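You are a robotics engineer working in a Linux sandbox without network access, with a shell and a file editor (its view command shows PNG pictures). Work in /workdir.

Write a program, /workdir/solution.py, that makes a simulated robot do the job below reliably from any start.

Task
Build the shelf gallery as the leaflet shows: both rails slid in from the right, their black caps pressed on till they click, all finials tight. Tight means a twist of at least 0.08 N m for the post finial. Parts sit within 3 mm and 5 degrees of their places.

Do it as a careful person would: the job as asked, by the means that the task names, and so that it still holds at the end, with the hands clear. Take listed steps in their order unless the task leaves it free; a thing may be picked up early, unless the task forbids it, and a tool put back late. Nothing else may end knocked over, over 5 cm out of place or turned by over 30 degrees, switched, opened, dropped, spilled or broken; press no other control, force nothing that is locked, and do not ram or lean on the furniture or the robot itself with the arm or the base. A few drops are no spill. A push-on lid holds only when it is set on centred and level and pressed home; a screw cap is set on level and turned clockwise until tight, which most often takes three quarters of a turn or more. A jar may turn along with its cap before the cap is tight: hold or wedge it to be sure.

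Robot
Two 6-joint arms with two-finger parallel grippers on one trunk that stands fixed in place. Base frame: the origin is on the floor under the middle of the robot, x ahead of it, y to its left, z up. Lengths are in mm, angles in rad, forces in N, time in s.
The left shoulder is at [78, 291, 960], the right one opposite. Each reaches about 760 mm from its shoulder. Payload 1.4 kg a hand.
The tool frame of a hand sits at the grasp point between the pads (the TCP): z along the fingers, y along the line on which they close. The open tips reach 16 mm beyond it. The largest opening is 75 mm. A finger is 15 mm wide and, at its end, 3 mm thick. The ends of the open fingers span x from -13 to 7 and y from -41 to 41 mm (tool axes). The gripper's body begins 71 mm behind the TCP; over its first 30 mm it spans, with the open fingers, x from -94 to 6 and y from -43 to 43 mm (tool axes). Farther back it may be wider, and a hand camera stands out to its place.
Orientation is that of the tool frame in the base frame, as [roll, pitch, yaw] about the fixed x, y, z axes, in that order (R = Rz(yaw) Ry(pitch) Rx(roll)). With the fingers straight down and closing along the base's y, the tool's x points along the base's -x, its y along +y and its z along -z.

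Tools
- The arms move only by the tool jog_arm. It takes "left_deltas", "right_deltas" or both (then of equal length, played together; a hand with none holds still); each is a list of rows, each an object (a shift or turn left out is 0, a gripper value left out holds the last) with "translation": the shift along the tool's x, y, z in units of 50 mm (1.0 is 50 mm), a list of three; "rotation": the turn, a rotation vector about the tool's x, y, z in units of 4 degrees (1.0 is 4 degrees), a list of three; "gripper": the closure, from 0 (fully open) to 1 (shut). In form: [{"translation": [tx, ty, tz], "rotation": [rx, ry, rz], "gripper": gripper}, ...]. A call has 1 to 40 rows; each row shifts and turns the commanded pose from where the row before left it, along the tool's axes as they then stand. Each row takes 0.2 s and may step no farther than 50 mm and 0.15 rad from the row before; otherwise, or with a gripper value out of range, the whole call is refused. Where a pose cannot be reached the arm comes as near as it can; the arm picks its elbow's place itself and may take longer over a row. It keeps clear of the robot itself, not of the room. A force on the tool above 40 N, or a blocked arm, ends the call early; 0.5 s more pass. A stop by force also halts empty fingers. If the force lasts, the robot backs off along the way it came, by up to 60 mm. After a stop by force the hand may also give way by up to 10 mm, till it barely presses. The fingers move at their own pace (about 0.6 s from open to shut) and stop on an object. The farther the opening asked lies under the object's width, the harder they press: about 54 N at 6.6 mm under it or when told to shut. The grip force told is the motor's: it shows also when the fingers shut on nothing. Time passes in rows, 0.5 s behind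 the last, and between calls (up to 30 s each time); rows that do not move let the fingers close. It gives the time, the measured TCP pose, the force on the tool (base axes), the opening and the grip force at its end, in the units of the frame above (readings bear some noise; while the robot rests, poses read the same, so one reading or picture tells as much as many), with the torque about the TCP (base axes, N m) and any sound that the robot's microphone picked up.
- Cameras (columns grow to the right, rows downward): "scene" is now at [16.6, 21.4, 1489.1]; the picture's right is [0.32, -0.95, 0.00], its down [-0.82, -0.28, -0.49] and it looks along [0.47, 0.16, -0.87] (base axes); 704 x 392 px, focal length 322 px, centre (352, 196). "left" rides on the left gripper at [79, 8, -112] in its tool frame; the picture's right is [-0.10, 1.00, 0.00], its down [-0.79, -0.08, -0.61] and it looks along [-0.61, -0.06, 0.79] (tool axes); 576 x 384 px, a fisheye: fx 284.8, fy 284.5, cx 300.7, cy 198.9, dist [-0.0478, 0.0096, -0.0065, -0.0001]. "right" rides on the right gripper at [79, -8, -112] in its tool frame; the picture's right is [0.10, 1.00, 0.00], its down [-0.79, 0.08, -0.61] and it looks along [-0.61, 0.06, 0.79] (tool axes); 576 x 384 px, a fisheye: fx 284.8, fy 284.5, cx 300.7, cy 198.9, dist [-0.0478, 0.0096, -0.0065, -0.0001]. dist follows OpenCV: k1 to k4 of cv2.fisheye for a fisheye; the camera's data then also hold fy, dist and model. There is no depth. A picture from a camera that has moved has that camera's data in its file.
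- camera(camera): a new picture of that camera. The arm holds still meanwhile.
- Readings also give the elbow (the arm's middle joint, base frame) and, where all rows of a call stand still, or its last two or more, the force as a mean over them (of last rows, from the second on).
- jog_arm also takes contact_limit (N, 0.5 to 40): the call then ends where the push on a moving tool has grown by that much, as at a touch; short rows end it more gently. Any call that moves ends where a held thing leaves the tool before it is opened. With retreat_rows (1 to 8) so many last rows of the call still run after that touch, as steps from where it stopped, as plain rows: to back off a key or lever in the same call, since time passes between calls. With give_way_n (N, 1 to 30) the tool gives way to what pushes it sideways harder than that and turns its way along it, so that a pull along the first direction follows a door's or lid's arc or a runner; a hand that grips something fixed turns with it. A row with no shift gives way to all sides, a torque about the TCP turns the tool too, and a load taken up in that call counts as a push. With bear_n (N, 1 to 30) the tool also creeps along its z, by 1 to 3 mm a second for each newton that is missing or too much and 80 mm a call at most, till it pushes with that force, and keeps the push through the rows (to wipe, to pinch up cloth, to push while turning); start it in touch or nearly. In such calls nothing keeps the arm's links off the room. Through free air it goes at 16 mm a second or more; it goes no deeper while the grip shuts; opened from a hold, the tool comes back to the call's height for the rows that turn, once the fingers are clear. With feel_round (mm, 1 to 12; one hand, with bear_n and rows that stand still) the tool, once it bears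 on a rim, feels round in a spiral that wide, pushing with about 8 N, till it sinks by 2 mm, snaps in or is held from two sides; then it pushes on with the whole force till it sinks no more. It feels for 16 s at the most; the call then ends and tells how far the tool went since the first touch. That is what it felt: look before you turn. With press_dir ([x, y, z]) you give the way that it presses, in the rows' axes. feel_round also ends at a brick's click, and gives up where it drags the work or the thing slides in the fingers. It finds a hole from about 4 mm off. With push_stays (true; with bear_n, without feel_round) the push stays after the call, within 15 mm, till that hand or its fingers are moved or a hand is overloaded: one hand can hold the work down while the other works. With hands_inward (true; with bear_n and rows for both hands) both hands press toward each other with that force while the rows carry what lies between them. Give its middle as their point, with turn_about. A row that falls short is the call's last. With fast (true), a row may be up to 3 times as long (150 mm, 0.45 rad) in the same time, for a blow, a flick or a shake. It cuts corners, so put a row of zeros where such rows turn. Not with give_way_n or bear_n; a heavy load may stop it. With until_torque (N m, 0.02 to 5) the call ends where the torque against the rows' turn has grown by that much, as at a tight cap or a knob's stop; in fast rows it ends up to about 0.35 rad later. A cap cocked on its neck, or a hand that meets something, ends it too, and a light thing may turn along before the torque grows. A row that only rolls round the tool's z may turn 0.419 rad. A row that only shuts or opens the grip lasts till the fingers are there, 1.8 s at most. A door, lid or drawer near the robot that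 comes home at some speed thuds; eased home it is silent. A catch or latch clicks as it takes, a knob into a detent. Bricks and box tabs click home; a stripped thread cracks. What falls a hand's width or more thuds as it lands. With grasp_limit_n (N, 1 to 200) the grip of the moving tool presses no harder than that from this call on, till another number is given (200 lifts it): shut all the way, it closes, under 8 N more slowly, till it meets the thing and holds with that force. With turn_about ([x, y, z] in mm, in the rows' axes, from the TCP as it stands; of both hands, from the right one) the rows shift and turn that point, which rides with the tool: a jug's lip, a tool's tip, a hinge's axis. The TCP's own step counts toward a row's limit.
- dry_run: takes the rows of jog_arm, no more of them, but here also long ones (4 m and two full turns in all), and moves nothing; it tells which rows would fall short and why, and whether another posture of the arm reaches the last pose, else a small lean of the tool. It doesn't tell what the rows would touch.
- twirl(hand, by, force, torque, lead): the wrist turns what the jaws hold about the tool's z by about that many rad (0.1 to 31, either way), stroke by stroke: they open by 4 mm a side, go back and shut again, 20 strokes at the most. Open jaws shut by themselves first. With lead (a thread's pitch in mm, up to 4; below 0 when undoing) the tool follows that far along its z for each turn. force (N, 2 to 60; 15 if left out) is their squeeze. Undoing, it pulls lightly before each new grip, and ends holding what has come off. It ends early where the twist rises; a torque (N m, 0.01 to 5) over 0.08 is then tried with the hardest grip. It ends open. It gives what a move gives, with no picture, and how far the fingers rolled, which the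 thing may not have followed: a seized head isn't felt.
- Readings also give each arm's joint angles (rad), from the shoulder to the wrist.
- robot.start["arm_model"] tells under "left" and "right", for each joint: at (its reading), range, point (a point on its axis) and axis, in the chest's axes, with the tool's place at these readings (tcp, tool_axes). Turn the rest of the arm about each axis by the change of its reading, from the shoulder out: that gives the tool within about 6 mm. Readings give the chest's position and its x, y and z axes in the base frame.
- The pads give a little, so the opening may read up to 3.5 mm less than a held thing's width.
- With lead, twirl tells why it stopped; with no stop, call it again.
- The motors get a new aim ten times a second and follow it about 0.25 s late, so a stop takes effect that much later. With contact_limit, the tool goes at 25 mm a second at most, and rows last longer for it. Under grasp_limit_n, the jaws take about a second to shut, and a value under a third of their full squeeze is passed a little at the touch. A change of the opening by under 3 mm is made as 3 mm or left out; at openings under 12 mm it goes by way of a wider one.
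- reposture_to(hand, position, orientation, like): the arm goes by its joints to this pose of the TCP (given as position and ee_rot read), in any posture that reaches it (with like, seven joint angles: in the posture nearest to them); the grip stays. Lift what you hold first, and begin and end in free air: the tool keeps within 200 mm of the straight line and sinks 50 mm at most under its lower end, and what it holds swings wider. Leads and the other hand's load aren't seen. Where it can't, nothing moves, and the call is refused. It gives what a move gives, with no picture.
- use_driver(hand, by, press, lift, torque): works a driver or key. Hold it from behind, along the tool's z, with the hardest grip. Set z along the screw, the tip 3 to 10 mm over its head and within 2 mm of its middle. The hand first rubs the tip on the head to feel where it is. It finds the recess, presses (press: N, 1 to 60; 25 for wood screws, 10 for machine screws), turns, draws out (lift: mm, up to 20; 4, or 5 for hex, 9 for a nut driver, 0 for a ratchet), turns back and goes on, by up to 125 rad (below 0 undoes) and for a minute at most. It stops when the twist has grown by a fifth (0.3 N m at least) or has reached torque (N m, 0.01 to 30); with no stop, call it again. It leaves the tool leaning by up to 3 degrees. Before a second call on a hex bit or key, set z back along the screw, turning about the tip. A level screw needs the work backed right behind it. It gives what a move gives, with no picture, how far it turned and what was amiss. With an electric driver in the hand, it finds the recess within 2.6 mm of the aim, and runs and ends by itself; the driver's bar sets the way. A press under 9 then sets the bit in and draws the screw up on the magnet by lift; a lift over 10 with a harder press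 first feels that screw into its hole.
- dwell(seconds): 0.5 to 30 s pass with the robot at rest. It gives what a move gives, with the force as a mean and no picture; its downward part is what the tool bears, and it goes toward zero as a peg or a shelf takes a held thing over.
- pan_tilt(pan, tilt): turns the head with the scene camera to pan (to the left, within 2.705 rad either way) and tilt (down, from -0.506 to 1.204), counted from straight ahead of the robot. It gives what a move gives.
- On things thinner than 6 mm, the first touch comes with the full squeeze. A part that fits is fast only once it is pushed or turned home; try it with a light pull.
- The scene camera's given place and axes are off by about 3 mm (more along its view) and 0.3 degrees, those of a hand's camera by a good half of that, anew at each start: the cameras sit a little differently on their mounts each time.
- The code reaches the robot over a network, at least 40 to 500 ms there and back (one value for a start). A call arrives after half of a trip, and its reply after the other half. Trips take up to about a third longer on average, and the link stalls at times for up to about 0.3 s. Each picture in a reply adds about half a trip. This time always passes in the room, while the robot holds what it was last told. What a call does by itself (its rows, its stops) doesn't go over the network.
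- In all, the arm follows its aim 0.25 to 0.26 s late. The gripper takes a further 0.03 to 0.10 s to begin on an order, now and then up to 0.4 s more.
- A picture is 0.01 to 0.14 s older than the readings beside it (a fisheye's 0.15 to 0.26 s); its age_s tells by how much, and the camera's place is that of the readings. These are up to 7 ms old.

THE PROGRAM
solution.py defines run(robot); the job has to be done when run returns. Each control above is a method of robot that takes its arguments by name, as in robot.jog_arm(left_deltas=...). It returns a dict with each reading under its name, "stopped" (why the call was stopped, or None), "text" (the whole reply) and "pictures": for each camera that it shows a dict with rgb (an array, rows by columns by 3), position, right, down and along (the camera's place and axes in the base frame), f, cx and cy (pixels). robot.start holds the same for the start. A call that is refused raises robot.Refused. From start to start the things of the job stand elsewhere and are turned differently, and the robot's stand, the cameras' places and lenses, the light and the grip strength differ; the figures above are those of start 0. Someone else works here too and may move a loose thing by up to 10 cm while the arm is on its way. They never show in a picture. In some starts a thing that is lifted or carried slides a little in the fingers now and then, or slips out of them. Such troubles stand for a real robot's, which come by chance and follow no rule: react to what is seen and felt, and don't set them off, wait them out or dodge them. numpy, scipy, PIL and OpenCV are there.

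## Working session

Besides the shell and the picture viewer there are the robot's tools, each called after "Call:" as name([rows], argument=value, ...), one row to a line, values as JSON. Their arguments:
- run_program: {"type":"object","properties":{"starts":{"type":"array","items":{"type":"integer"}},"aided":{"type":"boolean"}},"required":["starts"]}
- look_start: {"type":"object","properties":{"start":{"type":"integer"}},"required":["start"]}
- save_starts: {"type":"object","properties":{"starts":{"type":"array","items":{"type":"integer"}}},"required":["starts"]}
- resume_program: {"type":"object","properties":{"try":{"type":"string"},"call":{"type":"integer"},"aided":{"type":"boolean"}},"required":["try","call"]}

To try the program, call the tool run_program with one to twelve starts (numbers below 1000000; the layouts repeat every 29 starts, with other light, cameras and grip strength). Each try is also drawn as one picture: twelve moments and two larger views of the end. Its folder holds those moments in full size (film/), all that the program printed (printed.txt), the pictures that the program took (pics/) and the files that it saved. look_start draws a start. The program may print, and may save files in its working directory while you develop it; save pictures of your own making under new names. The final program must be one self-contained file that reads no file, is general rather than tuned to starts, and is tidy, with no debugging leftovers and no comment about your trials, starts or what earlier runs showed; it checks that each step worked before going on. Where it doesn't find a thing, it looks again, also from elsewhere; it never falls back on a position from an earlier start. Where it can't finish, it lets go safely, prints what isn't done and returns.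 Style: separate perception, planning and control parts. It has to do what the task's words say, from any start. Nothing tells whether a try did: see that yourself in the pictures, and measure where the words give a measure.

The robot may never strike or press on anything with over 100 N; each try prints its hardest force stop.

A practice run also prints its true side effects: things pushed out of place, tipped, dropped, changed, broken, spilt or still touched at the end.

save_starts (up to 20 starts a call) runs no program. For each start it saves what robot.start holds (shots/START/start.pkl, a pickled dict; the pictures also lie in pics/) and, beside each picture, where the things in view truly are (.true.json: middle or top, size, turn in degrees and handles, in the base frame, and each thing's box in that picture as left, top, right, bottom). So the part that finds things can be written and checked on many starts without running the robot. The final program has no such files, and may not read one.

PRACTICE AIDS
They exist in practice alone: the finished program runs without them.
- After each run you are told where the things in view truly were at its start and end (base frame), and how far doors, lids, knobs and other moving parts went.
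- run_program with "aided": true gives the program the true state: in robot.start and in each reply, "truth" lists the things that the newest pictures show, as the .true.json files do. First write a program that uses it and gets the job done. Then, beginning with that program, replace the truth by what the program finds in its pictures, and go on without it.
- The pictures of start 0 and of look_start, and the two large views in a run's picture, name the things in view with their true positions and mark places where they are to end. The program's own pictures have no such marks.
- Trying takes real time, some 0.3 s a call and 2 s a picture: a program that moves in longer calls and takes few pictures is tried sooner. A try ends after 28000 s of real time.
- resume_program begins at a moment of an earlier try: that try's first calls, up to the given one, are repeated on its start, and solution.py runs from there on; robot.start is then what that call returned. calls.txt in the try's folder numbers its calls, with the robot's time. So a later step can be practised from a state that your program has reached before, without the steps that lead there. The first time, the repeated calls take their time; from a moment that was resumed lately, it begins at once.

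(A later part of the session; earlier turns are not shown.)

```bash
cd /workdir && cat src/edges.py src/parts.py
```

```text
# ----------------------------------------------------------------------------
# Perception: colour channels of a picture, and fitting shapes to its edges
# ----------------------------------------------------------------------------
def ramp(x, zero_at, one_at):
    return np.clip((x - zero_at) / (one_at - zero_at), 0, 1)


def closed(image, size):
    """The image with dips narrower than `size` pixels filled."""
    return cv2.morphologyEx(image, cv2.MORPH_CLOSE, np.ones((size, size), np.uint8))


class Picture:
    """A picture with one channel per material that is high on that material and low around it."""

    def __init__(self, raw, table_tint=None):
        self.lens = Lens(raw)
        self.rgb = raw["rgb"].astype(np.float32)
        smooth = cv2.GaussianBlur(self.rgb, (0, 0), 0.6)
        log = np.log(smooth + 6)
        red, yellow = log[..., 0] - log[..., 1], log[..., 1] - log[..., 2]
        self.light = np.log(smooth.mean(2) + 6)
        self.tint, self.table_share = self._table_tint(red, yellow, self.light)
        if table_tint is not None and self.table_share < 0.08:
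            self.tint = table_tint
        self.red, self.yellow = red - float(self.tint[0]), yellow - float(self.tint[1])
        self.brass = np.maximum(ramp(self.yellow - 2 * self.red, -0.25, -0.17) * ramp(self.yellow, 0.1, 0.25),
                                ramp(self.yellow, 0.5, 0.6))
        self.glare = ramp(smooth[..., 0], 200, 245) * ramp(smooth[..., 1], 170, 220) * closed(self.brass, 21)
        v, u = np.indices(red.shape)
        self.rim = (np.hypot(u - self.lens.centre[0], v - self.lens.centre[1]) > 0.99 * self.lens.f[0]).astype(np.uint8)
        self.blocked = self.rim.astype(np.float32)
        self.likeness = {}

    @staticmethod
    def _table_tint(red, yellow, light):
        """Log chroma of the blue-green table top: the least red of the picture's large areas."""
        lit = light[::3, ::3] > math.log(45)
        u, v = (cv2.blur(c, (3, 3))[::3, ::3][lit] for c in (red, yellow))
        if len(u) < 100:
            return vec(-0.13, 0.03), 0.0
        near = np.abs(u - np.percentile(u, 4)) < 0.04
        tint = vec(np.median(u[near]), np.median(v[near]))
        return tint, near.sum() / lit.size * (tint[0] < 0)

    def looks_like(self, material):
        """Per pixel, from 0 to 1."""
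        if material not in self.likeness:
            self.likeness[material] = self._likeness(material)
        return self.likeness[material]

    def _likeness(self, material):
        red, yellow = self.red, self.yellow
        if material == "brass":
            return np.maximum(self.brass, self.glare)
        if material == "wood":
            return ramp(red, 0.14, 0.22) * ramp(yellow - red, -0.14, -0.08) * ramp(yellow - 2 * red, -0.12, -0.2)
        if material == "board":
            return ramp(red - yellow, 0.09, 0.16) * ramp(red, 0.13, 0.2)
        if material == "table":
            return ramp(red, 0.085, 0.05) * ramp(yellow, 0.12, 0.07)
        dark = ramp(closed(self.light, 45) - self.light, 0.25, 0.55)
        return closed(dark * ramp(red, 0.02, 0.06) * ramp(red + yellow, 0.65, 0.45), 7)

    def channel(self, material):
        if material == "brass":
            return np.maximum(np.minimum(self.yellow, 0.9), 0.7 * self.glare) / 0.25
        if material == "board":
            return np.minimum(self.red, 0.3) / 0.1
        if material == "wood":
            return np.minimum(self.red + self.yellow, 0.8) / 0.3
        return -self.light / 0.35


def read_along(image, uv):
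    return cv2.remap(image, uv[..., 0].astype(np.float32), uv[..., 1].astype(np.float32), cv2.INTER_LINEAR,
                     borderMode=cv2.BORDER_REPLICATE)


class EdgeMatches:
    """Samples on a shape's visible edges, each with the picture's edges found along its normal."""

    CANDIDATES = 4

    def __init__(self, picture, shape, T, others, reach, spacing=4.0, creases=True):
        lens = self.lens = picture.lens
        eye = -T[:3, :3].T @ T[:3, 3]
        points, tangents, inward, kinds, weights = shape.edge_samples(eye, spacing / lens.f[0])
        rays = apply(T, points)
        uv = lens.project(rays)
        along = lens.project(rays + 0.2 * tangents @ T[:3, :3].T) - uv
        along /= np.maximum(np.linalg.norm(along, axis=1, keepdims=True), 1e-9)
        normals = along[:, ::-1] * vec(1, -1)
        inward /= np.linalg.norm(inward, axis=1, keepdims=True)
        normals[np.einsum("ij,ij->i", lens.project(rays + 0.2 * inward @ T[:3, :3].T) - uv, normals) > 0] *= -1
        keep = (rays[:, 2] > 5) & (uv > 3).all(1) & (uv < vec(lens.width - 4, lens.height - 4)).all(1)
        if keep.any():
            keep &= read_along(picture.blocked, uv[:, None])[:, 0] < 0.01
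        index = np.flatnonzero(keep)
        index = index[shape.entry(eye, points[index] - eye, -0.15) > 0.999]
        index = index[first_hit(others, rays[index], 0.3)[0] > 0.99]
        kin = [(shape, T)] + [body for body in others if body[0].material == shape.material]
        backed = first_hit(kin, lens.rays(uv[index] + 2.0 * normals[index]))[1] >= 0
        self.points, self.uv, self.normals, self.weights = points[index], uv[index], normals[index], weights[index]
        self.kinds = np.where(backed & (kinds[index] == OUTLINE), CREASE, kinds[index])
        self.weights = self.weights * vec(1.0, 0.35 * creases, 1.0, 0.5)[self.kinds]
        self.offsets = np.zeros((len(index), self.CANDIDATES))
        self.scores = np.zeros((len(index), self.CANDIDATES))
        if len(index):
            self._search(picture, shape.material, reach)

    def _search(self, picture, material, reach):
        steps = np.arange(-reach - 3, reach + 3.01, 0.5)
        line = self.uv[:, None] + steps[None, :, None] * self.normals[:, None]
        side = self.normals[:, None, ::-1] * vec(1, -1)

        def profile(image):
            return (read_along(image, line - side) + read_along(image, line) + read_along(image, line + side)) / 3

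        def drop(values):
            return (values[:, 0:-12] + values[:, 2:-10] - values[:, 10:-2] - values[:, 12:]) / 2

        rgb = profile(picture.rgb)
        slope = np.linalg.norm(rgb[:, 7:-3] - rgb[:, 3:-7], axis=2)
        left, here, right = slope[:, :-2], slope[:, 1:-1], slope[:, 2:]
        level = (rgb[:, 2:-10] + rgb[:, 10:-2]).mean(2) / 2
        strength = np.clip(here / (4 + 0.3 * level) - 0.25, 0, 1)
        score = strength.copy()
        outline, dark = self.kinds == OUTLINE, self.kinds == DARK_MARK
        score[outline] = (np.clip(drop(profile(picture.channel(material))) - 0.15, 0, 1) * np.sqrt(strength))[outline]
        score[dark] = np.clip(-drop(profile(picture.light)) / 0.6 - 0.2, 0, 1)[dark]
        score *= (here >= left) & (here > right) & (read_along(picture.blocked, line)[:, 6:-6] < 0.01)
        best = np.argsort(-score, axis=1)[:, :self.CANDIDATES]
        rows = np.arange(len(score))[:, None]
        bend = np.minimum(left + right - 2 * here, -1e-6)
        shift = np.clip(0.5 * (left - right) / bend, -0.5, 0.5)
        self.offsets = steps[6:-6][best] + 0.5 * shift[rows, best]
        self.scores = score[rows, best]

    def moved(self, T):
        """How far (px) each sample has moved along its normal with the shape at pose T."""
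        return np.einsum("ij,ij->i", self.lens.project(apply(T, self.points)) - self.uv, self.normals)

    def pull(self, moved, sigma):
        """Offset that each sample is drawn to, and the support (0 to 1) that it has there."""
        like = self.scores * np.exp(-0.5 * ((self.offsets - moved[:, None]) / sigma) ** 2)
        sharp = like ** 2
        return (sharp * self.offsets).sum(1) / (sharp.sum(1) + 1e-12), like.max(1, initial=0)


class Sighting:
    """A shape in a picture. For the fit's parameters, `place` gives its pose in camera axes and `others`
    the bodies that may hide it."""

    def __init__(self, picture, shape, place, others=lambda x: [], creases=True):
        self.picture, self.shape, self.place, self.others, self.creases = picture, shape, place, others, creases


class Fit:
    """Parameters (zero-mean, with prior covariance) that lay the sightings' edges on the pictures'."""

    EDGE_NOISE = 1.2

    def __init__(self, sightings, prior, start=None, reaches=(8, 4, 2.5), spacing=4.0):
        prior = np.asarray(prior, float)
        prior = np.diag(prior ** 2) if prior.ndim == 1 else prior
        self.prior_info = np.linalg.inv(prior)
        self.steps = np.minimum(np.sqrt(np.diag(prior)) * 1e-3, 1e-3)
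        self.x = np.zeros(len(prior)) if start is None else np.array(start, float)
        self.sightings = sightings
        for reach in reaches:
            self.matches = [EdgeMatches(s.picture, s.shape, s.place(self.x), s.others(self.x), reach, spacing, s.creases)
                            for s in sightings]
            self._settle([max(reach * k, 0.8) for k in (0.7, 0.5, 0.35, 0.25, 0.25)])
        self.support, self.extent = [], []
        for s, m in zip(sightings, self.matches):
            self.support.append(m.pull(m.moved(s.place(self.x)), 1.0)[1] @ m.weights)
            self.extent.append(m.weights.sum())
        self.share = sum(self.support) / max(sum(self.extent), 1e-6)
        self.covariance = np.linalg.inv(self.info + self.prior_info)
        self.surprise = self.x @ self.prior_info @ self.x

    def _settle(self, sigmas):
        origin = self.x.copy()
        moved, slopes = [], []
        for s, m in zip(self.sightings, self.matches):
            T = s.place(origin)
            moved.append(m.moved(T))
            slope = np.zeros((len(m.points), len(origin)))
            for k, h in enumerate(self.steps):
                nudged = origin.copy()
                nudged[k] += h
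                N = s.place(nudged)
                if not np.array_equal(N, T):
                    slope[:, k] = (m.moved(N) - moved[-1]) / h
            slopes.append(slope)
        for sigma in sigmas:
            self.info, gradient = np.zeros_like(self.prior_info), -self.prior_info @ self.x
            for m, base, slope in zip(self.matches, moved, slopes):
                now = base + slope @ (self.x - origin)
                target, support = m.pull(now, sigma)
                w = m.weights * support / (support + 0.25) / max(self.EDGE_NOISE, sigma) ** 2
                self.info += (slope * w[:, None]).T @ slope
                gradient += slope.T @ (w * (target - now))
            self.x = self.x + np.linalg.solve(self.info + self.prior_info, gradient)


# ----------------------------------------------------------------------------
# Perception: the kit's parts and the gripper, in their own frames (mm)
# ----------------------------------------------------------------------------
TABLE_Z = 730.0
BOARD_TOP = 24.0
SOCKETS = np.array([(x, -45.0, BOARD_TOP) for x in (-160.0, -80.0, 0.0, 80.0, 160.0)])
TENON, POST_WIDTH, POST_TOP, STUD_TOP = 17.8, 17.0, 88.0, 96.0
POST_HOLES = (38.0, 71.0)
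RAIL_LENGTH, RAIL_HEAD = 363.0, 7.5
CAP_LENGTH = 24.0


def socket_mark(centre, side=12.6):
    return centre + vec((-1, -1, 0), (1, -1, 0), (1, 1, 0), (-1, 1, 0)) * side / 2, UP, DARK_MARK


def hole_mark(sign, height):
    return ring(6.8, 0, 16)[:, [2, 0, 1]] + vec(sign * POST_WIDTH / 2, 0, height), vec(sign, 0, 0), ANY_MARK


def slab(material, length, width, height, marks=()):
    return Shape(material, [box((-length / 2, length / 2), (-width / 2, width / 2), (0, height))], marks)


# The board's x runs towards the leaflet's right. Posts and finials have z from their foot up, with a post's
# holes along x; a rail has z from its head to its tip, a cap from its mouth to its closed end.
BOARD_SHAPE = slab("board", 400, 140, BOARD_TOP, [socket_mark(s) for s in SOCKETS])
POST_SHAPE = Shape("brass", [square_bar(12, 0, TENON), square_bar(24, TENON, 19.8),
                             square_bar(POST_WIDTH, 19.8, POST_TOP), turned((3, POST_TOP), (3, STUD_TOP), count=12)],
                   [hole_mark(s, h) for s in (1, -1) for h in POST_HOLES])
FINIAL_SHAPE = Shape("brass", [turned((10.2, 0), (10.2, 13.2)), ball(9.2, 22.6)], [(ring(4.1, 0, 12), -UP, ANY_MARK)])
RAIL_SHAPE = Shape("brass", [turned((7.8, 0), (7.8, RAIL_HEAD)),
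                             turned((3.9, RAIL_HEAD), (3.9, RAIL_LENGTH - 4), (2, RAIL_LENGTH), count=16)])
CAP_SHAPE = Shape("black", [turned((7.6, 0), (7.6, 19.5), (4.7, CAP_LENGTH))])
HOLDER_SHAPE = slab("wood", 130, 110, 24)
CAP_REST_SHAPE = slab("wood", 90, 40, 9)
RAIL_REST_SHAPE = Shape("wood", [box((-110, 110), (-45, 45), (0, 6))] +
                        [box((94 * s, 106 * s), (-42, 42), (6, 17)) for s in (1, -1)])


def finger_shape(sign):
    def level(z, front, back, thickness):
        return [(x, y * sign, z) for x in (front, back) for y in (0, thickness)]
    tip, knee, heel = level(14.5, 6.5, -4.4, 3), level(-11, 6.6, -24.4, 7.2), level(-50, 6.8, -44, 23.1)
    return Shape("black", [Solid(tip + knee), Solid(knee + heel)])


FINGERS = {s: finger_shape(s) for s in (1, -1)}
FINGER_ROOTS = {s: Shape("black", [box((-60, 8), (0, 25 * s), (-66, -48))]) for s in (1, -1)}
SLIDES = {s: Shape("black", [box((-60, 8), (-36 * s, 25 * s), (-70, -62))]) for s in (1, -1)}
PALM = Shape("black", [box((-85, -18), (-50, 50), (-125, -68))])
CAMERA_MOUNT = {side: pose(rot_z(s * 0.0975) @ vec((0, -0.7907, -0.6122), (1, 0, 0), (0, -0.6122, 0.7907)),
                           vec(79.0, s * 7.7, -113.1)) for side, s in (("left", 1), ("right", -1))}


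def finger_bodies(gap):
    """The fingers as (shape, pose in tool axes) at an opening."""
    return [(FINGERS[s], pose(p=vec(0, s * gap / 2, 0))) for s in (1, -1)]


def hand_bodies(side, gap):
    """What its own camera sees of the gripper behind the fingers."""
    at = {s: pose(p=vec(0, s * gap / 2, 0)) for s in (1, -1)}
    near = 1 if side == "left" else -1
    return [(FINGER_ROOTS[1], at[1]), (FINGER_ROOTS[-1], at[-1]), (SLIDES[near], at[near]), (PALM, np.eye(4))]


def silhouette(lens, bodies, grow=0):
    """Mask of the (shape, pose in camera axes) bodies, widened by `grow` pixels."""
    mask = np.zeros((lens.height, lens.width), np.uint8)
    for shape, T in bodies:
        for solid in shape.solids:
            for piece in solid.slices:
                piece = apply(T, piece)
                piece = piece[piece[:, 2] > 5]
                if len(piece) > 2:
                    uv = np.clip(lens.project(piece), -2000, 2000)
                    cv2.fillConvexPoly(mask, cv2.convexHull(np.round(uv * 16).astype(np.int32)), 1, shift=4)
    if grow:
        mask = cv2.dilate(mask, cv2.getStructuringElement(cv2.MORPH_ELLIPSE, (2 * grow + 1, 2 * grow + 1)))
    return mask
```

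```bash
cd /workdir && cat src/calib.py src/arm.py x/survey.py
```

```text
# ----------------------------------------------------------------------------
# Perception: where an arm truly is, and the views of its camera
# ----------------------------------------------------------------------------
class ArmModel:
    """Maps the joint angles that the motors read to the true poses of tool and camera.

    Its parameters are the joints' offsets, their sag under load, and small misplacements of base and tool."""

    MEAN = np.concatenate([np.zeros(6), np.radians([0, 0.08, -0.2, 0.6, 0.25, 0.7]), np.zeros(12)])
    SPREAD = np.concatenate([np.radians([1, 1.2, 2.5, 3, 1, 3]), np.radians([0.01, 0.05, 0.3, 0.3, 0.2, 0.3]),
                             [10, 5, 3, 0.003, 0.003, 0.003], [1.5, 1.2, 1.2, 0.002, 0.002, 0.002]])

    def __init__(self, side):
        self.side = side
        self.mount = CAMERA_MOUNT[side]
        self.calibrated = False
        self.set(self.MEAN)

    def set(self, x):
        self.x = x.copy()
        self.offsets, self.sag = self.x[:6], self.x[6:12]
        at_base = pose(p=ARM_BASE[self.side])
        self.base, self.tip = at_base @ twist(x[12:18]) @ inverse(at_base), twist(x[18:24])

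    def tool(self, q, load=None):
        load = gravity_load(self.side, q) if load is None else load
        return self.base @ forward(self.side, q + self.offsets + self.sag * load) @ self.tip

    def rough_joints(self, T):
        """Readings for true tool poses (..., 4, 4), leaving out the sag."""
        return solve_joints(self.side, inverse(self.base) @ T @ inverse(self.tip)) - self.offsets

    def joints(self, T):
        q = self.rough_joints(T)
        return q if np.isnan(q).any() else q - self.sag * gravity_load(self.side, q)


class View:
    """A picture of a hand camera, with the arm's state at that moment."""

    def __init__(self, raw, model, q, gap, table_tint=None):
        self.picture = Picture(raw, table_tint)
        self.lens, self.model, self.q, self.gap = self.picture.lens, model, q, gap
        self.load = gravity_load(model.side, q)
        self.update()

    def update(self):
        """Takes over the arm model's present state."""
        self.tool = self.model.tool(self.q, self.load)
        self.camera = self.tool @ self.model.mount
        self.from_base, self.from_tool = inverse(self.camera), inverse(self.model.mount)
        self.hand_mask = self.picture.rim | self.mask_of(hand_bodies(self.model.side, self.gap), self.from_tool, 8)
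        fingers = self.mask_of(finger_bodies(self.gap), self.from_tool, 3 if self.model.calibrated else 8)
        self.picture.blocked = (self.hand_mask | fingers).astype(np.float32)

    def shows(self, points):
        """Which of the points (base frame) lie in the free part of the picture."""
        seen = apply(self.from_base, points)
        uv = self.lens.project(seen)
        inside = (seen[:, 2] > 5) & (uv > 2).all(1) & (uv < vec(self.lens.width - 3, self.lens.height - 3)).all(1)
        return inside & (read_along(self.picture.blocked, uv[:, None])[:, 0] < 0.5)

    def may_show(self, thing):
        seen = apply(self.from_base, thing.middle)
        reach = np.linalg.norm(seen)
        return seen[2] + thing.shape.radius > 0.5 * reach and reach < 600 + thing.shape.radius

    def mask_of(self, bodies, to_camera, grow):
        return silhouette(self.lens, [(shape, to_camera @ T) for shape, T in bodies], grow)


def fit_mount(model, views):
    """Finds the camera's place on the gripper from the outlines of the fingers."""
    nominal, sightings = CAMERA_MOUNT[model.side], []
    for view in views:
        view.picture.blocked = view.hand_mask.astype(np.float32)
        sightings += [Sighting(view.picture, shape, lambda x, T=T: inverse(nominal @ twist(x)) @ T, creases=False)
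                      for shape, T in finger_bodies(view.gap)]
    fit = Fit(sightings, [1.2, 1.2, 2.2, 0.001, 0.001, 0.001], reaches=(10, 6, 4, 2.5))
    if fit.share > 0.4:
        model.mount = nominal @ twist(fit.x)
    for view in views:
        view.update()


def sight_board(view, board_pose, reaches=(30, 20, 10, 5, 3, 2.5)):
    """Fit of the camera's pose to the board in one view; its parameters turn and shift the camera."""
    place = Sighting(view.picture, BOARD_SHAPE, lambda x: inverse(view.camera @ twist(x)) @ board_pose)
    fit = Fit([place], [15, 15, 15, 0.08, 0.08, 0.08], reaches=reaches)
    fit.camera_on_board = inverse(board_pose) @ view.camera @ twist(fit.x)
    return fit


def calibrate(board_pose, sighted):
    """Adjusts the arm models and the board's place on the table to (view, board fit) pairs.

    Returns the board's pose and each pair's misfit in standard deviations."""
    models = list({view.model.side: view.model for view, _ in sighted}.values())
    unmodelled = np.diag(vec(0.7, 0.7, 0.7, 0.0025, 0.0025, 0.0025) ** 2)
    whiten = [np.linalg.inv(np.linalg.cholesky(fit.covariance + unmodelled)) for _, fit in sighted]
    mean = np.concatenate([np.zeros(3)] + [m.MEAN for m in models])
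    spread = np.concatenate([[50, 50, 0.2]] + [m.SPREAD for m in models])

    def board_at(z):
        x = z * spread
        return board_pose @ pose(rot_z(x[2]), vec(x[0], x[1], 0))

    def misfits(z):
        for model, x in zip(models, np.split((mean + z * spread)[3:], len(models))):
            model.set(x)
        board = board_at(z)
        cameras = [view.model.tool(view.q, view.load) @ view.model.mount for view, _ in sighted]
        return np.array([W @ untwist(inverse(board @ fit.camera_on_board) @ camera)
                         for W, camera, (_, fit) in zip(whiten, cameras, sighted)])

    z = (np.concatenate([np.zeros(3)] + [m.x for m in models]) - mean) / spread
    for _ in range(4):
        now = misfits(z)
        slope = np.stack([(misfits(z + 1e-3 * e) - now) / 1e-3 for e in np.eye(len(z))], -1)
        weight = 1 / np.sqrt(1 + (now ** 2).mean(1) / 4)
        A, b = (slope * weight[:, None, None]).reshape(-1, len(z)), (now * weight[:, None]).ravel()
        z = z - np.linalg.solve(A.T @ A + np.eye(len(z)), A.T @ b + z)
    return board_at(z), np.sqrt((misfits(z) ** 2).mean(1))


# ----------------------------------------------------------------------------
# Control: one arm, moved by rows and corrected from its readings
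# ----------------------------------------------------------------------------
class Setback(Exception):
    """A step did not go as planned; the job looks again and retries."""


class Arm:
    """Poses are true ones, as the calibrated model gives them; `read` and `aim` are as the motors count."""

    OPEN = 75.0
    ROW_SHIFT, ROW_TURN, MAX_ROWS = 32.0, 0.11, 40

    def __init__(self, robot, side):
        self.robot, self.side, self.model = robot, side, ArmModel(side)
        self.note(robot.start)
        self.aim = self.read
        self.table_tint = None

    def note(self, reply):
        side = self.side
        roll, pitch, yaw = reply[side + "_ee_rot"]
        self.read = pose(rot_z(yaw) @ rot_y(pitch) @ rot_x(roll), reply[side + "_position"])
        self.q = self.joints_at(self.read, reply[side + "_joint angles"])
        self.pose = self.model.tool(self.q)
        self.gap = reply[side + "_finger_gap"]
        self.force = vec(*reply.get(side + "_mean force", reply[side + "_wrist_force"]))
        self.reply = reply

    def joints_at(self, read, angles):
        q = solve_joints(self.side, read)
        s = 1.0 if self.side == "right" else -1.0
        coarse = vec(s * angles[0], angles[1], angles[3], angles[4], s * (angles[5] - math.pi / 2), s * angles[6])
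        return q if np.abs(q - coarse).max() < 0.02 else coarse

    def as_read(self, T):
        """The pose that the motors read when the tool truly is at T."""
        q = self.model.joints(T)
        if np.isnan(q).any():
            raise Setback("a pose lies out of reach")
        return forward(self.side, q)

    def look(self):
        raw = self.robot.camera(camera=self.side)["pictures"][self.side]
        axes = np.column_stack([raw["right"], raw["down"], raw["along"]])
        read = pose(rot_exp(rot_log(axes)), raw["position"]) @ inverse(CAMERA_MOUNT[self.side])
        q = self.joints_at(read, self.reply[self.side + "_joint angles"])
        view = View(raw, self.model, q, self.gap, self.table_tint)
        if view.picture.table_share > 0.15:
            self.table_tint = view.picture.tint
        return view

    def rows_along(self, path, pace=1.0):
        """Rows that lead the aim along a path of poses, starting and ending gently."""
        lengths = [max(d / self.ROW_SHIFT, a / self.ROW_TURN) / pace for d, a in map(pose_gap, path, path[1:])]
        marks = np.concatenate([[0], np.cumsum(lengths)])
        count = math.ceil(marks[-1] + min(marks[-1], 1.5) + 1e-6)
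        steps = np.minimum(np.minimum(np.arange(count), np.arange(count)[::-1]) * 0.4 + 0.4, 1)
        poses = [path[0]]
        for mark in np.cumsum(steps) / steps.sum() * marks[-1]:
            k = min(np.searchsorted(marks, mark, "right") - 1, len(lengths) - 1)
            poses.append(blend(path[k], path[k + 1], (mark - marks[k]) / lengths[k] if lengths[k] > 1e-9 else 1))
        return [row_between(A, B) for A, B in zip(poses, poses[1:])]

    def jog(self, rows, **options):
        """Plays rows; returns why they stopped early, or None."""
        for k in range(0, len(rows), self.MAX_ROWS):
            part = rows[k:k + self.MAX_ROWS]
            self.note(self.robot.jog_arm(**{self.side + "_deltas": part}, **options))
            if self.reply["stopped"]:
                self.aim = self.read
                return self.reply["stopped"]
        return None

    def glide(self, path, pace=1.0, gap=None):
        """Moves through free air along poses as the motors read them."""
        rows = self.rows_along([self.aim] + path, pace) + [{}]
        if gap is not None:
            rows[0]["gripper"] = 1 - gap / self.OPEN
        stopped = self.jog(rows)
        if stopped:
            raise Setback(stopped)
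        self.aim = path[-1]

    def swing(self, waypoints, pace=1.0, gap=None):
        """Moves by the joints through the waypoints."""
        path = [forward(self.side, q) for q in joint_steps([self.q] + list(waypoints), 0.05)]
        self.glide(path[1:], pace, gap)


def row_between(A, B):
    step = untwist(inverse(A) @ B)
    return {"translation": (step[:3] / 50).tolist(), "rotation": (step[3:] / math.radians(4)).tolist()}


def joint_steps(waypoints, step):
    out = [waypoints[0]]
    for a, b in zip(waypoints, waypoints[1:]):
        out += list(np.linspace(a, b, int(np.abs(b - a).max() / step) + 2)[1:])
    return out

import pickle
def run(robot):
    arms={s:Arm(robot,s) for s in ('left','right')}
    truth=robot.start.get('truth')
    log=[]
    def go(side,x,y,z,yaw,lean,snap=True):
        a=arms[side]; T=pose(tool_down(math.radians(yaw),math.radians(lean)),vec(x,y,z))
        q=a.model.joints(T)
        if joint_margin(q)<0.02: print('skip',side,x,y); return
        a.swing([q])
        if snap:
            r=robot.camera(camera=side); log.append(dict(side=side,raw=r['pictures'][side],q=a.q,gap=a.gap,truth=r.get('truth'),aim=a.aim,read=a.read))
    go('right',250,-450,980,-20,0,False)
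    for p in [(330,200,930,-15,25),(300,80,900,-10,0),(450,130,890,-50,20),(540,250,900,-60,40),(590,400,900,0,45),(480,360,890,50,15),(430,560,900,-70,30),(420,570,900,20,30),(290,480,900,45,0),(270,320,900,-5,0)]:
        go('left',*p)
    go('left',250,450,980,20,0,False)
    for p in [(350,-80,930,25,25),(300,-110,900,10,0),(440,0,890,60,30),(540,-130,900,60,40),(590,-230,900,0,45),(470,-150,890,-35,15),(430,-360,900,70,30),(380,-330,900,5,15)]:
        go('right',*p)
    go('right',250,-450,980,-20,0,False)
    pickle.dump(log,open('survey.pkl','wb'))
```

```bash
cd /workdir && cat src/scene.py
```

```text
# ----------------------------------------------------------------------------
# Perception: the things on the table, and refining their poses from views
# ----------------------------------------------------------------------------
class Stance:
    """A way in which a part rests. Cut at `level` over the ground it shows a length by width footprint;
    `poses` are those that the part may have with that footprint on the origin and along x."""

    def __init__(self, name, level, footprint, poses, on_table=False):
        self.name, self.level, self.footprint, self.poses, self.on_table = name, level, footprint, poses, on_table


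def upright(*turns):
    return [pose(rot_z(math.radians(a))) for a in turns]


def lying(middle, height, droop, turns=(0, 180), spins=(0,)):
    """Poses on the side, with the point `middle` of the axis at `height` and the far end `droop` degrees down."""
    axes = [rot_z(math.radians(a)) @ rot_y(math.radians(90 + droop)) @ rot_z(math.radians(b))
            for a in turns for b in spins]
    return [pose(R, UP * height - R[:, 2] * middle) for R in axes]


class Kind:
    """`top` is the height of the face on which parts may rest, for kinds that have one."""

    def __init__(self, name, shape, count, stances, top=None):
        self.name, self.shape, self.count, self.stances, self.top = name, shape, count, stances, top


BOARD = Kind("board", BOARD_SHAPE, 1, [Stance("flat", 22, (400, 140), upright(0, 180), True)], BOARD_TOP)
HOLDER = Kind("post holder", HOLDER_SHAPE, 1, [Stance("flat", 22, (130, 110), upright(0, 90), True)], 24.0)
RAIL_REST = Kind("rail rest", RAIL_REST_SHAPE, 1, [Stance("flat", 8, (220, 90), upright(0), True)], 6.0)
CAP_REST = Kind("cap rest", CAP_REST_SHAPE, 1, [Stance("flat", 8, (90, 40), upright(0), True)], 8.4)
RAIL = Kind("rail", RAIL_SHAPE, 2, [Stance("racked", 20, (360, 8), lying(RAIL_LENGTH / 2, 20, 0), True),
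                                    Stance("lying", 6, (360, 8), lying(RAIL_LENGTH / 2, 6, 0.6))])
POST = Kind("post", POST_SHAPE, 5, [Stance("upright", 60, (20, 20), upright(0, 30, 60, 90, 120, 150)),
                                    Stance("lying", 12, (88, 20), lying(46, 10.6, 2.9, spins=(0, 90)))])
FINIAL = Kind("finial", FINIAL_SHAPE, 5, [Stance("lying", 10, (32, 20), lying(16, 10, 5.5, range(0, 360, 45))),
                                          Stance("upright", 12, (22, 22), upright(0))])
CAP = Kind("cap", CAP_SHAPE, 2, [Stance("lying", 8, (24, 15), lying(12, 7.6, 0, range(0, 360, 45))),
                                 Stance("upright", 12, (16, 16), upright(0))])


class Thing:
    """A part or fixture. It rests in a stance, or rides with its `parent`: the board, or an arm."""

    def __init__(self, kind, T, stance=None):
        self.kind, self.shape, self.stance = kind, kind.shape, stance
        self.parent, self.local = None, T

    @property
    def pose(self):
        return self.local if self.parent is None else self.parent.pose @ self.local

    @pose.setter
    def pose(self, T):
        self.local = T if self.parent is None else inverse(self.parent.pose) @ T

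    @property
    def middle(self):
        return apply(self.pose, self.shape.middle)

    def attach(self, parent):
        T = self.pose
        self.parent = parent
        self.pose = T


class Freedom:
    """How far a thing may be from its believed pose: spreads of shift (mm) and turn (degrees) in a pivot frame."""

    def __init__(self, thing, shift, turn, pivot=None):
        self.thing, self.spread = thing, np.concatenate([shift, np.radians(turn)])
        self.pivot = pose(p=thing.middle) if pivot is None else pivot


class Survey:
    """The poses of some things that fit a few views best. `commit` takes them over."""

    CAMERA_SPREAD = vec(0.7, 0.7, 0.7, 0.003, 0.003, 0.003)

    def __init__(self, views, freedoms, things, reaches=(8, 4, 2.5), spacing=4.0):
        self.views, self.freedoms = views, freedoms
        self.believed = {thing: thing.pose for thing in list(things) + [f.thing for f in freedoms]}
        self.slots = {f.thing: k for k, f in enumerate(freedoms)}
        self.moving = [t for t in self.believed if t in self.slots or t.parent in self.slots]
        self.pairs = [(k, thing) for k, view in enumerate(views) for thing in self.moving if view.may_show(thing)]
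        sightings = [Sighting(views[k].picture, thing.shape, lambda x, k=k, t=thing: self._seen(k, t, x),
                              lambda x, k=k, t=thing: self._others(k, t, x)) for k, thing in self.pairs]
        prior = np.concatenate([f.spread for f in freedoms] + [self.CAMERA_SPREAD] * (len(views) - 1))
        self.fit = Fit(sightings, prior, reaches=reaches, spacing=spacing)

    def pose_of(self, thing, x=None):
        x = self.fit.x if x is None else x
        T = self.believed[thing]
        for mover in (thing, thing.parent):
            if mover in self.slots:
                k = self.slots[mover]
                pivot = self.freedoms[k].pivot
                T = pivot @ twist(x[6 * k:6 * k + 6]) @ inverse(pivot) @ T
        return T

    def _from_base(self, k, x):
        at = 6 * (len(self.freedoms) + k - 1)
        return self.views[k].from_base if k == 0 else twist(x[at:at + 6]) @ self.views[k].from_base

    def _seen(self, k, thing, x):
        return self._from_base(k, x) @ self.pose_of(thing, x)

    def _others(self, k, thing, x):
        from_base = self._from_base(k, x)
        return [(t.shape, from_base @ self.pose_of(t, x)) for t in self.believed if t is not thing]

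    def support(self, thing):
        """The share of the thing's visible edges that the pictures bear out, and how many samples they make."""
        rows = [(s, e) for (_, t), s, e in zip(self.pairs, self.fit.support, self.fit.extent) if t is thing]
        support, extent = np.sum(rows, axis=0) if rows else (0.0, 0.0)
        return support / max(extent, 1e-6), extent

    def filling(self, thing):
        """The share of the thing's visible area that has its material's colour."""
        total, count = 0.0, 1e-6
        for k, view in enumerate(self.views):
            if (k, thing) in self.pairs:
                v, u = np.nonzero(silhouette(view.lens, [(thing.shape, self._seen(k, thing, self.fit.x))]))
                every = slice(None, None, len(u) // 400 + 1)
                uv = np.column_stack([u, v])[every][view.picture.blocked[v, u][every] == 0]
                bodies = [(thing.shape, self._seen(k, thing, self.fit.x))] + self._others(k, thing, self.fit.x)
                uv = uv[first_hit(bodies, view.lens.rays(uv))[1] == 0]
                total += view.picture.looks_like(thing.shape.material)[uv[:, 1], uv[:, 0]].sum()
                count += len(uv)
        return total / count

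    def confirms(self, thing, share=0.5, extent=12):
        found, length = self.support(thing)
        return found > share and length > extent

    def commit(self):
        poses = {thing: self.pose_of(thing) for thing in self.moving}
        for thing in sorted(poses, key=lambda t: t.parent is not None):
            thing.pose = poses[thing]


# ----------------------------------------------------------------------------
# Perception: finding things in overhead maps made from several views
# ----------------------------------------------------------------------------
SURE, LIKELY = 0.62, 0.45


class Overhead:
    """A grid over the table on which the views vote for materials."""

    def __init__(self, views, low, high, cell):
        self.views, self.cell = views, cell
        self.xy = np.stack(np.meshgrid(*[np.arange(a, b, cell) for a, b in zip(low, high)], indexing="ij"), -1)

    def votes(self, material, z, explained=()):
        """From -1 to 1 per cell, for its point at height z; things in `explained` don't count."""
        points = np.dstack([self.xy, np.broadcast_to(z, self.xy.shape[:2])]).astype(np.float32)
        total, weight = 0.0, 0.02
        for view in self.views:
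            clear = 1 - np.maximum(view.picture.blocked, view.mask_of(explained, view.from_base, 2))
            clear[[0, -1]], clear[:, [0, -1]] = 0, 0
            seen = apply(view.from_base.astype(np.float32), points)
            uv = view.lens.project(seen)
            w = read_along(clear, uv) * (seen[..., 2] > 0) * (300 / np.linalg.norm(seen, axis=-1).clip(200)) ** 2
            total = total + w * (2 * read_along(view.picture.looks_like(material), uv) - 1)
            weight = weight + w
        return (total / weight).astype(np.float32)

    def places(self, votes, length, width, most):
        """The best few (score, x, y, turn) for a footprint with the material inside and not around it."""
        rim = max(8.0, 0.12 * width)
        half = int((math.hypot(length, width) / 2 + rim) / self.cell) + 2
        x, y = np.indices((2 * half + 1,) * 2) * self.cell - half * self.cell
        best, best_turn = np.full(votes.shape, -1.0), np.zeros(votes.shape)
        count = 1 if length == width else int(np.clip(math.pi * length / min(width, 40), 8, 120))
        for turn in np.arange(count) * math.pi / count:
            u, v = x * math.cos(turn) + y * math.sin(turn), y * math.cos(turn) - x * math.sin(turn)
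            out = np.maximum(np.abs(u) - length / 2, np.abs(v) - width / 2)
            inside, around = ramp(out, 0, -self.cell), (out > 2) & (out < rim + 2)
            kernel = (0.6 * inside / inside.sum() - 0.4 * around / around.sum()).astype(np.float32)
            score = cv2.filter2D(votes, -1, kernel, borderType=cv2.BORDER_CONSTANT)
            best_turn[score > best], best = turn, np.maximum(best, score)
        found = []
        while len(found) < most and best.max() > 0.2:
            at = np.unravel_index(best.argmax(), best.shape)
            found.append((best[at], *self.xy[at], best_turn[at]))
            local = (self.xy - self.xy[at]) @ rot_z(best_turn[at])[:2, :2]
            best[(np.abs(local) < vec(length, width) * 0.7 + 4).all(-1)] = -1
        return found


def ground_height(things, xy):
    """Height of what lies under the points: the table, or the top of a fixture."""
    z = np.full(np.shape(xy)[:-1], TABLE_Z)
    for thing in things:
        if thing.kind.top is not None:
            local = (xy - thing.pose[:2, 3]) @ thing.pose[:2, :2]
            z[(np.abs(local) < thing.shape.corners.max(0)[:2]).all(-1)] = TABLE_Z + thing.kind.top
    return z


def best_views(views, thing, count):
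    """The views that show most of a thing, each from a different direction."""
    corners = apply(thing.pose, thing.shape.corners[::max(len(thing.shape.corners) // 16, 1)])
    worth = np.array([view.shows(corners).mean() / np.linalg.norm(view.camera[:3, 3] - thing.middle) for view in views])
    sights = np.array([unit(view.camera[:3, 3] - thing.middle) for view in views])
    chosen = []
    while len(chosen) < count and worth.max() > 0:
        k = worth.argmax()
        chosen.append(views[k])
        worth = worth * (1 - 0.5 * ramp(sights @ sights[k], 0.8, 1.0))
        worth[k] = 0
    return chosen


def try_place(views, things, kind, stance, place, slack):
    """The best-fitting thing of a kind at a place on the table, as a list of at most one (merit, thing)."""
    _, x, y, turn = place
    z = TABLE_Z if stance.on_table else float(ground_height(things, vec(x, y)))
    swing = min(20.0, 600 * slack / stance.footprint[0])
    tilt = 0.3 if kind.top else 1.5
    best = None
    for local in stance.poses:
        thing = Thing(kind, pose(rot_z(turn), vec(x, y, z)) @ local, stance)
        chosen = best_views(views, thing, 4)
        if chosen:
            freedom = Freedom(thing, (5 * slack, 5 * slack, 1.5 * slack), (tilt * slack, tilt * slack, swing))
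            survey = Survey(chosen, [freedom], things, (10 * slack, 6, 3.5, 2.5), 5.0)
            share, extent = survey.support(thing)
            if extent > 12 and (best is None or share > best[0]):
                best = share, thing, survey
    if best is None:
        return []
    share, thing, survey = best
    survey.commit()
    return [(share * min(survey.filling(thing) / 0.6, 1.0), thing)]


def find(views, things, kind, wanted, area, slack=1.0):
    """Up to `wanted` things of a kind that the views show in an area (two corners), besides the known `things`."""
    overhead = Overhead(views, *area, 2.0 if kind.top is None else 4.0)
    material, tried = kind.shape.material, []
    ground = ground_height(things, overhead.xy)

    def best(least):
        chosen = []
        for merit, thing in sorted(tried, key=lambda entry: -entry[0]):
            if merit > least and not any(overlap(thing, other) for other in list(things) + chosen):
                chosen.append(thing)
        return chosen[:wanted]

    for stance in kind.stances:
        explained = [(t.shape, t.pose) for t in list(things) + best(SURE) if t.shape.material == material]
        votes = overhead.votes(material, stance.level + (TABLE_Z if stance.on_table else ground), explained)
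        for place in overhead.places(votes, *stance.footprint, wanted - len(best(SURE)) + 3):
            tried += try_place(views, list(things) + best(SURE), kind, stance, place, slack)
            print("   ", kind.name, stance.name, np.round(place, 2), tried and round(tried[-1][0], 2)) if DEBUG else 0
            if len(best(SURE)) == wanted:
                return best(SURE)
    return best(LIKELY)


def table_area(views):
    """Two corners of the table top: the largest patch of its colour."""
    overhead = Overhead(views, (100, -800), (1100, 1000), 8.0)
    votes = cv2.blur(overhead.votes("table", TABLE_Z), (3, 3))
    _, labels, stats, _ = cv2.connectedComponentsWithStats((votes > -0.2).astype(np.uint8) & (votes != 0))
    xy = overhead.xy[labels == 1 + stats[1:, cv2.CC_STAT_AREA].argmax()]
    return np.percentile(xy, 0.5, axis=0) - 15, np.percentile(xy, 99.5, axis=0) + 15


def overlap(a, b):
    """Whether two things claim the same room."""
    return min(b.shape.distance(apply(inverse(b.pose), a.middle)), a.shape.distance(apply(inverse(a.pose), b.middle))) < 1.0


DEBUG = False
```

```bash
cd /workdir && cat dev.py sv.py layouts.py t17.py t18.py mont.py; ls runs runs/009_start0; cat shots/0/*scene*.true.json | head -c 5000
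```

```text
import sys,json,pickle,glob,os
import numpy as np, cv2
from PIL import Image
np.set_printoptions(precision=3,suppress=True,linewidth=170)
ORDER=open('/workdir/src/ORDER').read().split()
for f in ORDER:
    exec(compile(open(f'/workdir/src/{f}.py').read(),f'/workdir/src/{f}.py','exec'))
def loadpic(path):
    p=json.load(open(path[:-4]+'.json')); p['rgb']=np.array(Image.open(path).convert('RGB')); return p
def boxedges(sx,sy,z0,z1,cx=0,cy=0):
    c=[(cx-sx/2,cy-sy/2),(cx+sx/2,cy-sy/2),(cx+sx/2,cy+sy/2),(cx-sx/2,cy+sy/2)]
    E=[]
    for i in range(4):
        a,b=c[i],c[(i+1)%4]
        E+=[((*a,z0),(*b,z0)),((*a,z1),(*b,z1)),((*a,z0),(*a,z1))]
    return np.array(E,float)
def drawedges(img,lens,C,E,s,col=(0,255,0)):
    for a,b in E:
        P=np.linspace(a,b,20); uv=lens.project(apply(inverse(C),P))
        cv2.polylines(img,[np.round(((uv+.5)*s-.5)*16).astype(np.int32)],False,col,1,cv2.LINE_AA,4)
def big(p,s): return cv2.resize(p['rgb'],None,fx=s,fy=s,interpolation=cv2.INTER_CUBIC)
def tile(ims,cols,out):
    h=max(i.shape[0] for i in ims);w=max(i.shape[1] for i in ims)
    W=np.zeros((h*((len(ims)+cols-1)//cols),w*cols,3),np.uint8)
    for k,i in enumerate(ims): W[(k//cols)*h:(k//cols)*h+i.shape[0],(k%cols)*w:(k%cols)*w+i.shape[1]]=i
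    Image.fromarray(W).save(out)
def drawfit(img,m,T,s,found=True):
    uv=m.lens.project(apply(T,m.points)); sup=m.pull(m.moved(T),1.0)[1]
    for p,k,w in zip(uv,m.kinds,sup):
        c=(0,255,0) if w>0.4 else ((255,255,0) if w>0.15 else (255,0,0))
        if k!=0: c=(0,200,255) if w>0.4 else ((255,0,255))
        cv2.circle(img,tuple(np.round(((p+.5)*s-.5)*16).astype(int)),14,c,-1,cv2.LINE_AA,4)
def reported_camera_pose(picture):
    axes = np.column_stack([picture["right"], picture["down"], picture["along"]])
    u, _, vt = np.linalg.svd(axes)
    return pose(u @ vt, picture["position"])

def joints_from_reading(side, reading):
    q = np.asarray(reading, float)
    s = 1.0 if side == "right" else -1.0
    return vec(s * q[0], q[1], q[3], q[4], s * (q[5] - math.pi / 2), s * q[6])
from layouts import *
STARTS=[0,3,7,13,16,17,20,22,23,25,26,28]
def rawviews(s,run='009'):
    L=pickle.load(open(f'/workdir/runs/{run}_start{s}/survey.pkl','rb'))
    M={k:ArmModel(k) for k in ('left','right')}; V=[]; tint={}
    for e in L:
        sd=e['side']; q=solve_joints(sd,reported_camera_pose(e['raw'])@inverse(CAMERA_MOUNT[sd]))
        V.append(View(e['raw'],M[sd],q,e['gap'],tint.get(sd)))
        if V[-1].picture.table_share>0.15: tint[sd]=V[-1].picture.tint
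    return M,V,L
def load(s):
    M,V,L=rawviews(s); by=layout(s); B=truthpose(by['oak shelf board'][0],12)
    for k in M: fit_mount(M[k],[v for v in V if v.model.side==k][:4]); M[k].calibrated=True
    for v in V: v.update()
    S=[(v,sight_board(v,B)) for v in V]
    G=[(v,f) for v,f in S if f.share>0.6 and f.extent[0]>60]
    B2,mis=calibrate(B,G)
    for v in V: v.update()
    return M,V,B2,B2@inverse(B),by,(S,mis)
if __name__=='__main__':
    ims=[]
    for s in STARTS:
        M,V,B,E,by,(S,mis)=load(s)
        print(s,' '.join(f'{f.share:.2f}/{f.extent[0]:.0f}' for v,f in S),'mis',mis.max().round(1),np.median(mis).round(1))
        X,Y=np.meshgrid(np.arange(1000,100,-3.),np.arange(900,-750,-3.),indexing='ij'); P=np.stack([X,Y,X*0+730],-1)
        acc=np.zeros(X.shape+(3,)); W=np.zeros(X.shape)
        for v in V:
            c=apply(v.from_base,P); uv=v.lens.project(c); ok=(read_along(v.picture.blocked,uv)<.01)&(uv>0).all(-1)&(uv<vec(575,383)).all(-1)&(c[...,2]>0)
            w=ok*(200/np.linalg.norm(c,axis=-1))**8; acc+=w[...,None]*read_along(v.picture.rgb,uv); W+=w
        ims.append(np.clip(acc/np.maximum(W,1e-12)[...,None]*1.2,0,255).astype('u1'))
    tile(ims,3,'v/a.png')
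from shapefit import *
def layout(s):
    th={}
    for c in ('scene','left','right'):
        for t in json.load(open(f'/workdir/shots/{s}/pics/000_{c}.true.json'))['things']:
            th[(t['name'],tuple(t['centre']))]=t
    by={}
    for (n,c),t in th.items(): by.setdefault(n,[]).append(t)
    return by
if __name__=='__main__':
  for s in range(29):
    by=layout(s)
    def r(p,side): return round(np.linalg.norm((np.array(p)-ARM_BASE[side])[:2]))
    b=by['oak shelf board'][0]; B=truthpose(b,12)
    S=apply(B,SOCKETS)
    print(s,'B',b['centre'][:2],b['yaw'],'sockL',[r(p,'left') for p in S[::2]],'sockR',[r(p,'right') for p in S[::2]],
      'posts',sorted(r(t['centre'],'left') for t in by.get('gallery post',[])),'fin',sorted(r(t['centre'],'right') for t in by.get('post finial',[])))
from sv import *
def crop(v,p,half=70,size=320,gain=1.3):
    c=apply(v.from_base,p); uv=v.lens.project(c); s=size/(2*half*285/np.linalg.norm(c))
    A=np.array([[-s,0,size/2+s*uv[0]],[0,-s,size/2+s*uv[1]]])
    return cv2.warpAffine(np.clip(v.picture.rgb*gain,0,255).astype('u1'),A,(size,size),flags=cv2.INTER_CUBIC)
def best(V,p,n):
    W=[]
    for v in V:
        c=apply(v.from_base,p); uv=v.lens.project(c)
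        if c[2]>0 and (uv>20).all() and (uv<vec(555,364)).all() and v.picture.blocked[int(uv[1]),int(uv[0])]==0: W.append((np.linalg.norm(c),v))
    return [v for _,v in sorted(W,key=lambda a:a[0])[:n]]
if __name__=='__main__':
  ims=[]
  for s,name,k in ((23,'gallery post',lambda t:t['tilt']>3),(26,'gallery post',lambda t:t['tilt']>3),(20,'rail rest',None),(17,'end cap rest',None)):
    M,V,B,E,by,_=load(s)
    t=[t for t in by[name] if k is None or k(t)][0]; print(t)
    p=apply(E,t['centre']); W=best(V,p,4); ims+=[crop(v,p,130 if name=='rail rest' else 70,400) for v in W]+[np.zeros((400,400,3),'u1')]*(4-len(W))
  tile(ims,4,'v/a.png')
import dev,time,sys
from sv import *
dev.DEBUG=len(sys.argv)>2
NAMES={'post':('gallery post',48),'finial':('post finial',16),'rail':('gallery rail',181.5),'cap':('rail end cap',12),'post holder':('post holder',12),'rail rest':('rail rest',10),'cap rest':('end cap rest',5)}
for s in map(int,sys.argv[1].split(',')):
    M,V,B,E,by,_=load(s); things=[Thing(BOARD,B)]; area=table_area(V); line=f'{s}: {np.round(area).ravel()}'
    for kind in (HOLDER,RAIL_REST,CAP_REST,RAIL,POST,FINIAL,CAP):
        t=time.time(); F=find(V,things,kind,kind.count,area); things+=F
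        n,z=NAMES[kind.name]; errs=[]
        for f in F:
            if n not in by: continue
            TT=[E@truthpose(u,z) for u in by[n]]; T=min(TT,key=lambda T:np.linalg.norm(apply(T,kind.shape.middle)-f.middle))
            d=np.linalg.norm(apply(T,kind.shape.middle)-f.middle); a=math.degrees(math.acos(np.clip(T[:3,2]@f.pose[:3,2],-1,1)))
            if kind is POST and f.stance.name=='lying': a=0
            if kind is POST and f.stance.name=='upright': a=max(a,math.degrees(math.acos(min(1,abs(T[:3,0]@f.pose[:3,0])))))
            errs.append((d,a))
        line+=f' {kind.name} {len(F)}'+(' %.1f/%.0f'%tuple(np.max(errs,0)) if errs else '')+f' ({time.time()-t:.0f}s)|'
    print(line,flush=True)
import sys
from PIL import Image, ImageDraw
def mont(files,out,cols=2,scale=1.4,rot=True,crop=None):
    ims=[]
    for f in files:
        im=Image.open(f).convert('RGB')
        if rot and ('left' in f.split('/')[-1] or 'right' in f.split('/')[-1]): im=im.rotate(180)
        if crop: im=im.crop(crop)
        im=im.resize((int(im.width*scale),int(im.height*scale)),Image.LANCZOS)
        ImageDraw.Draw(im).text((3,3),f.split('/')[-1],fill=(255,255,0))
        ims.append(im)
    w=max(i.width for i in ims);h=max(i.height for i in ims)
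    W=Image.new('RGB',(w*cols,h*((len(ims)+cols-1)//cols)))
    for k,im in enumerate(ims): W.paste(im,((k%cols)*w,(k//cols)*h))
    W.save(out)
if __name__=='__main__':
    import argparse
    a=argparse.ArgumentParser();a.add_argument('files',nargs='+');a.add_argument('-o',default='v/a.png');a.add_argument('-c',type=int,default=2);a.add_argument('-s',type=float,default=1.4);a.add_argument('-k',default=None)
    a=a.parse_args(); mont(a.files,a.o,a.c,a.s,crop=tuple(map(int,a.k.split(','))) if a.k else None)
runs:
002_start1
004_start3
005_start0
006_start0
007_start0
007_start2
007_start8
008_start1
009_start0
009_start13
009_start16
009_start17
009_start20
009_start22
009_start23
009_start25
009_start26
009_start28
009_start3
009_start7

runs/009_start0:
calls.txt
film
film.png
pics
printed.txt
solution.py
survey.pklcat: 'shots/0/*scene*.true.json': No such file or directory
```

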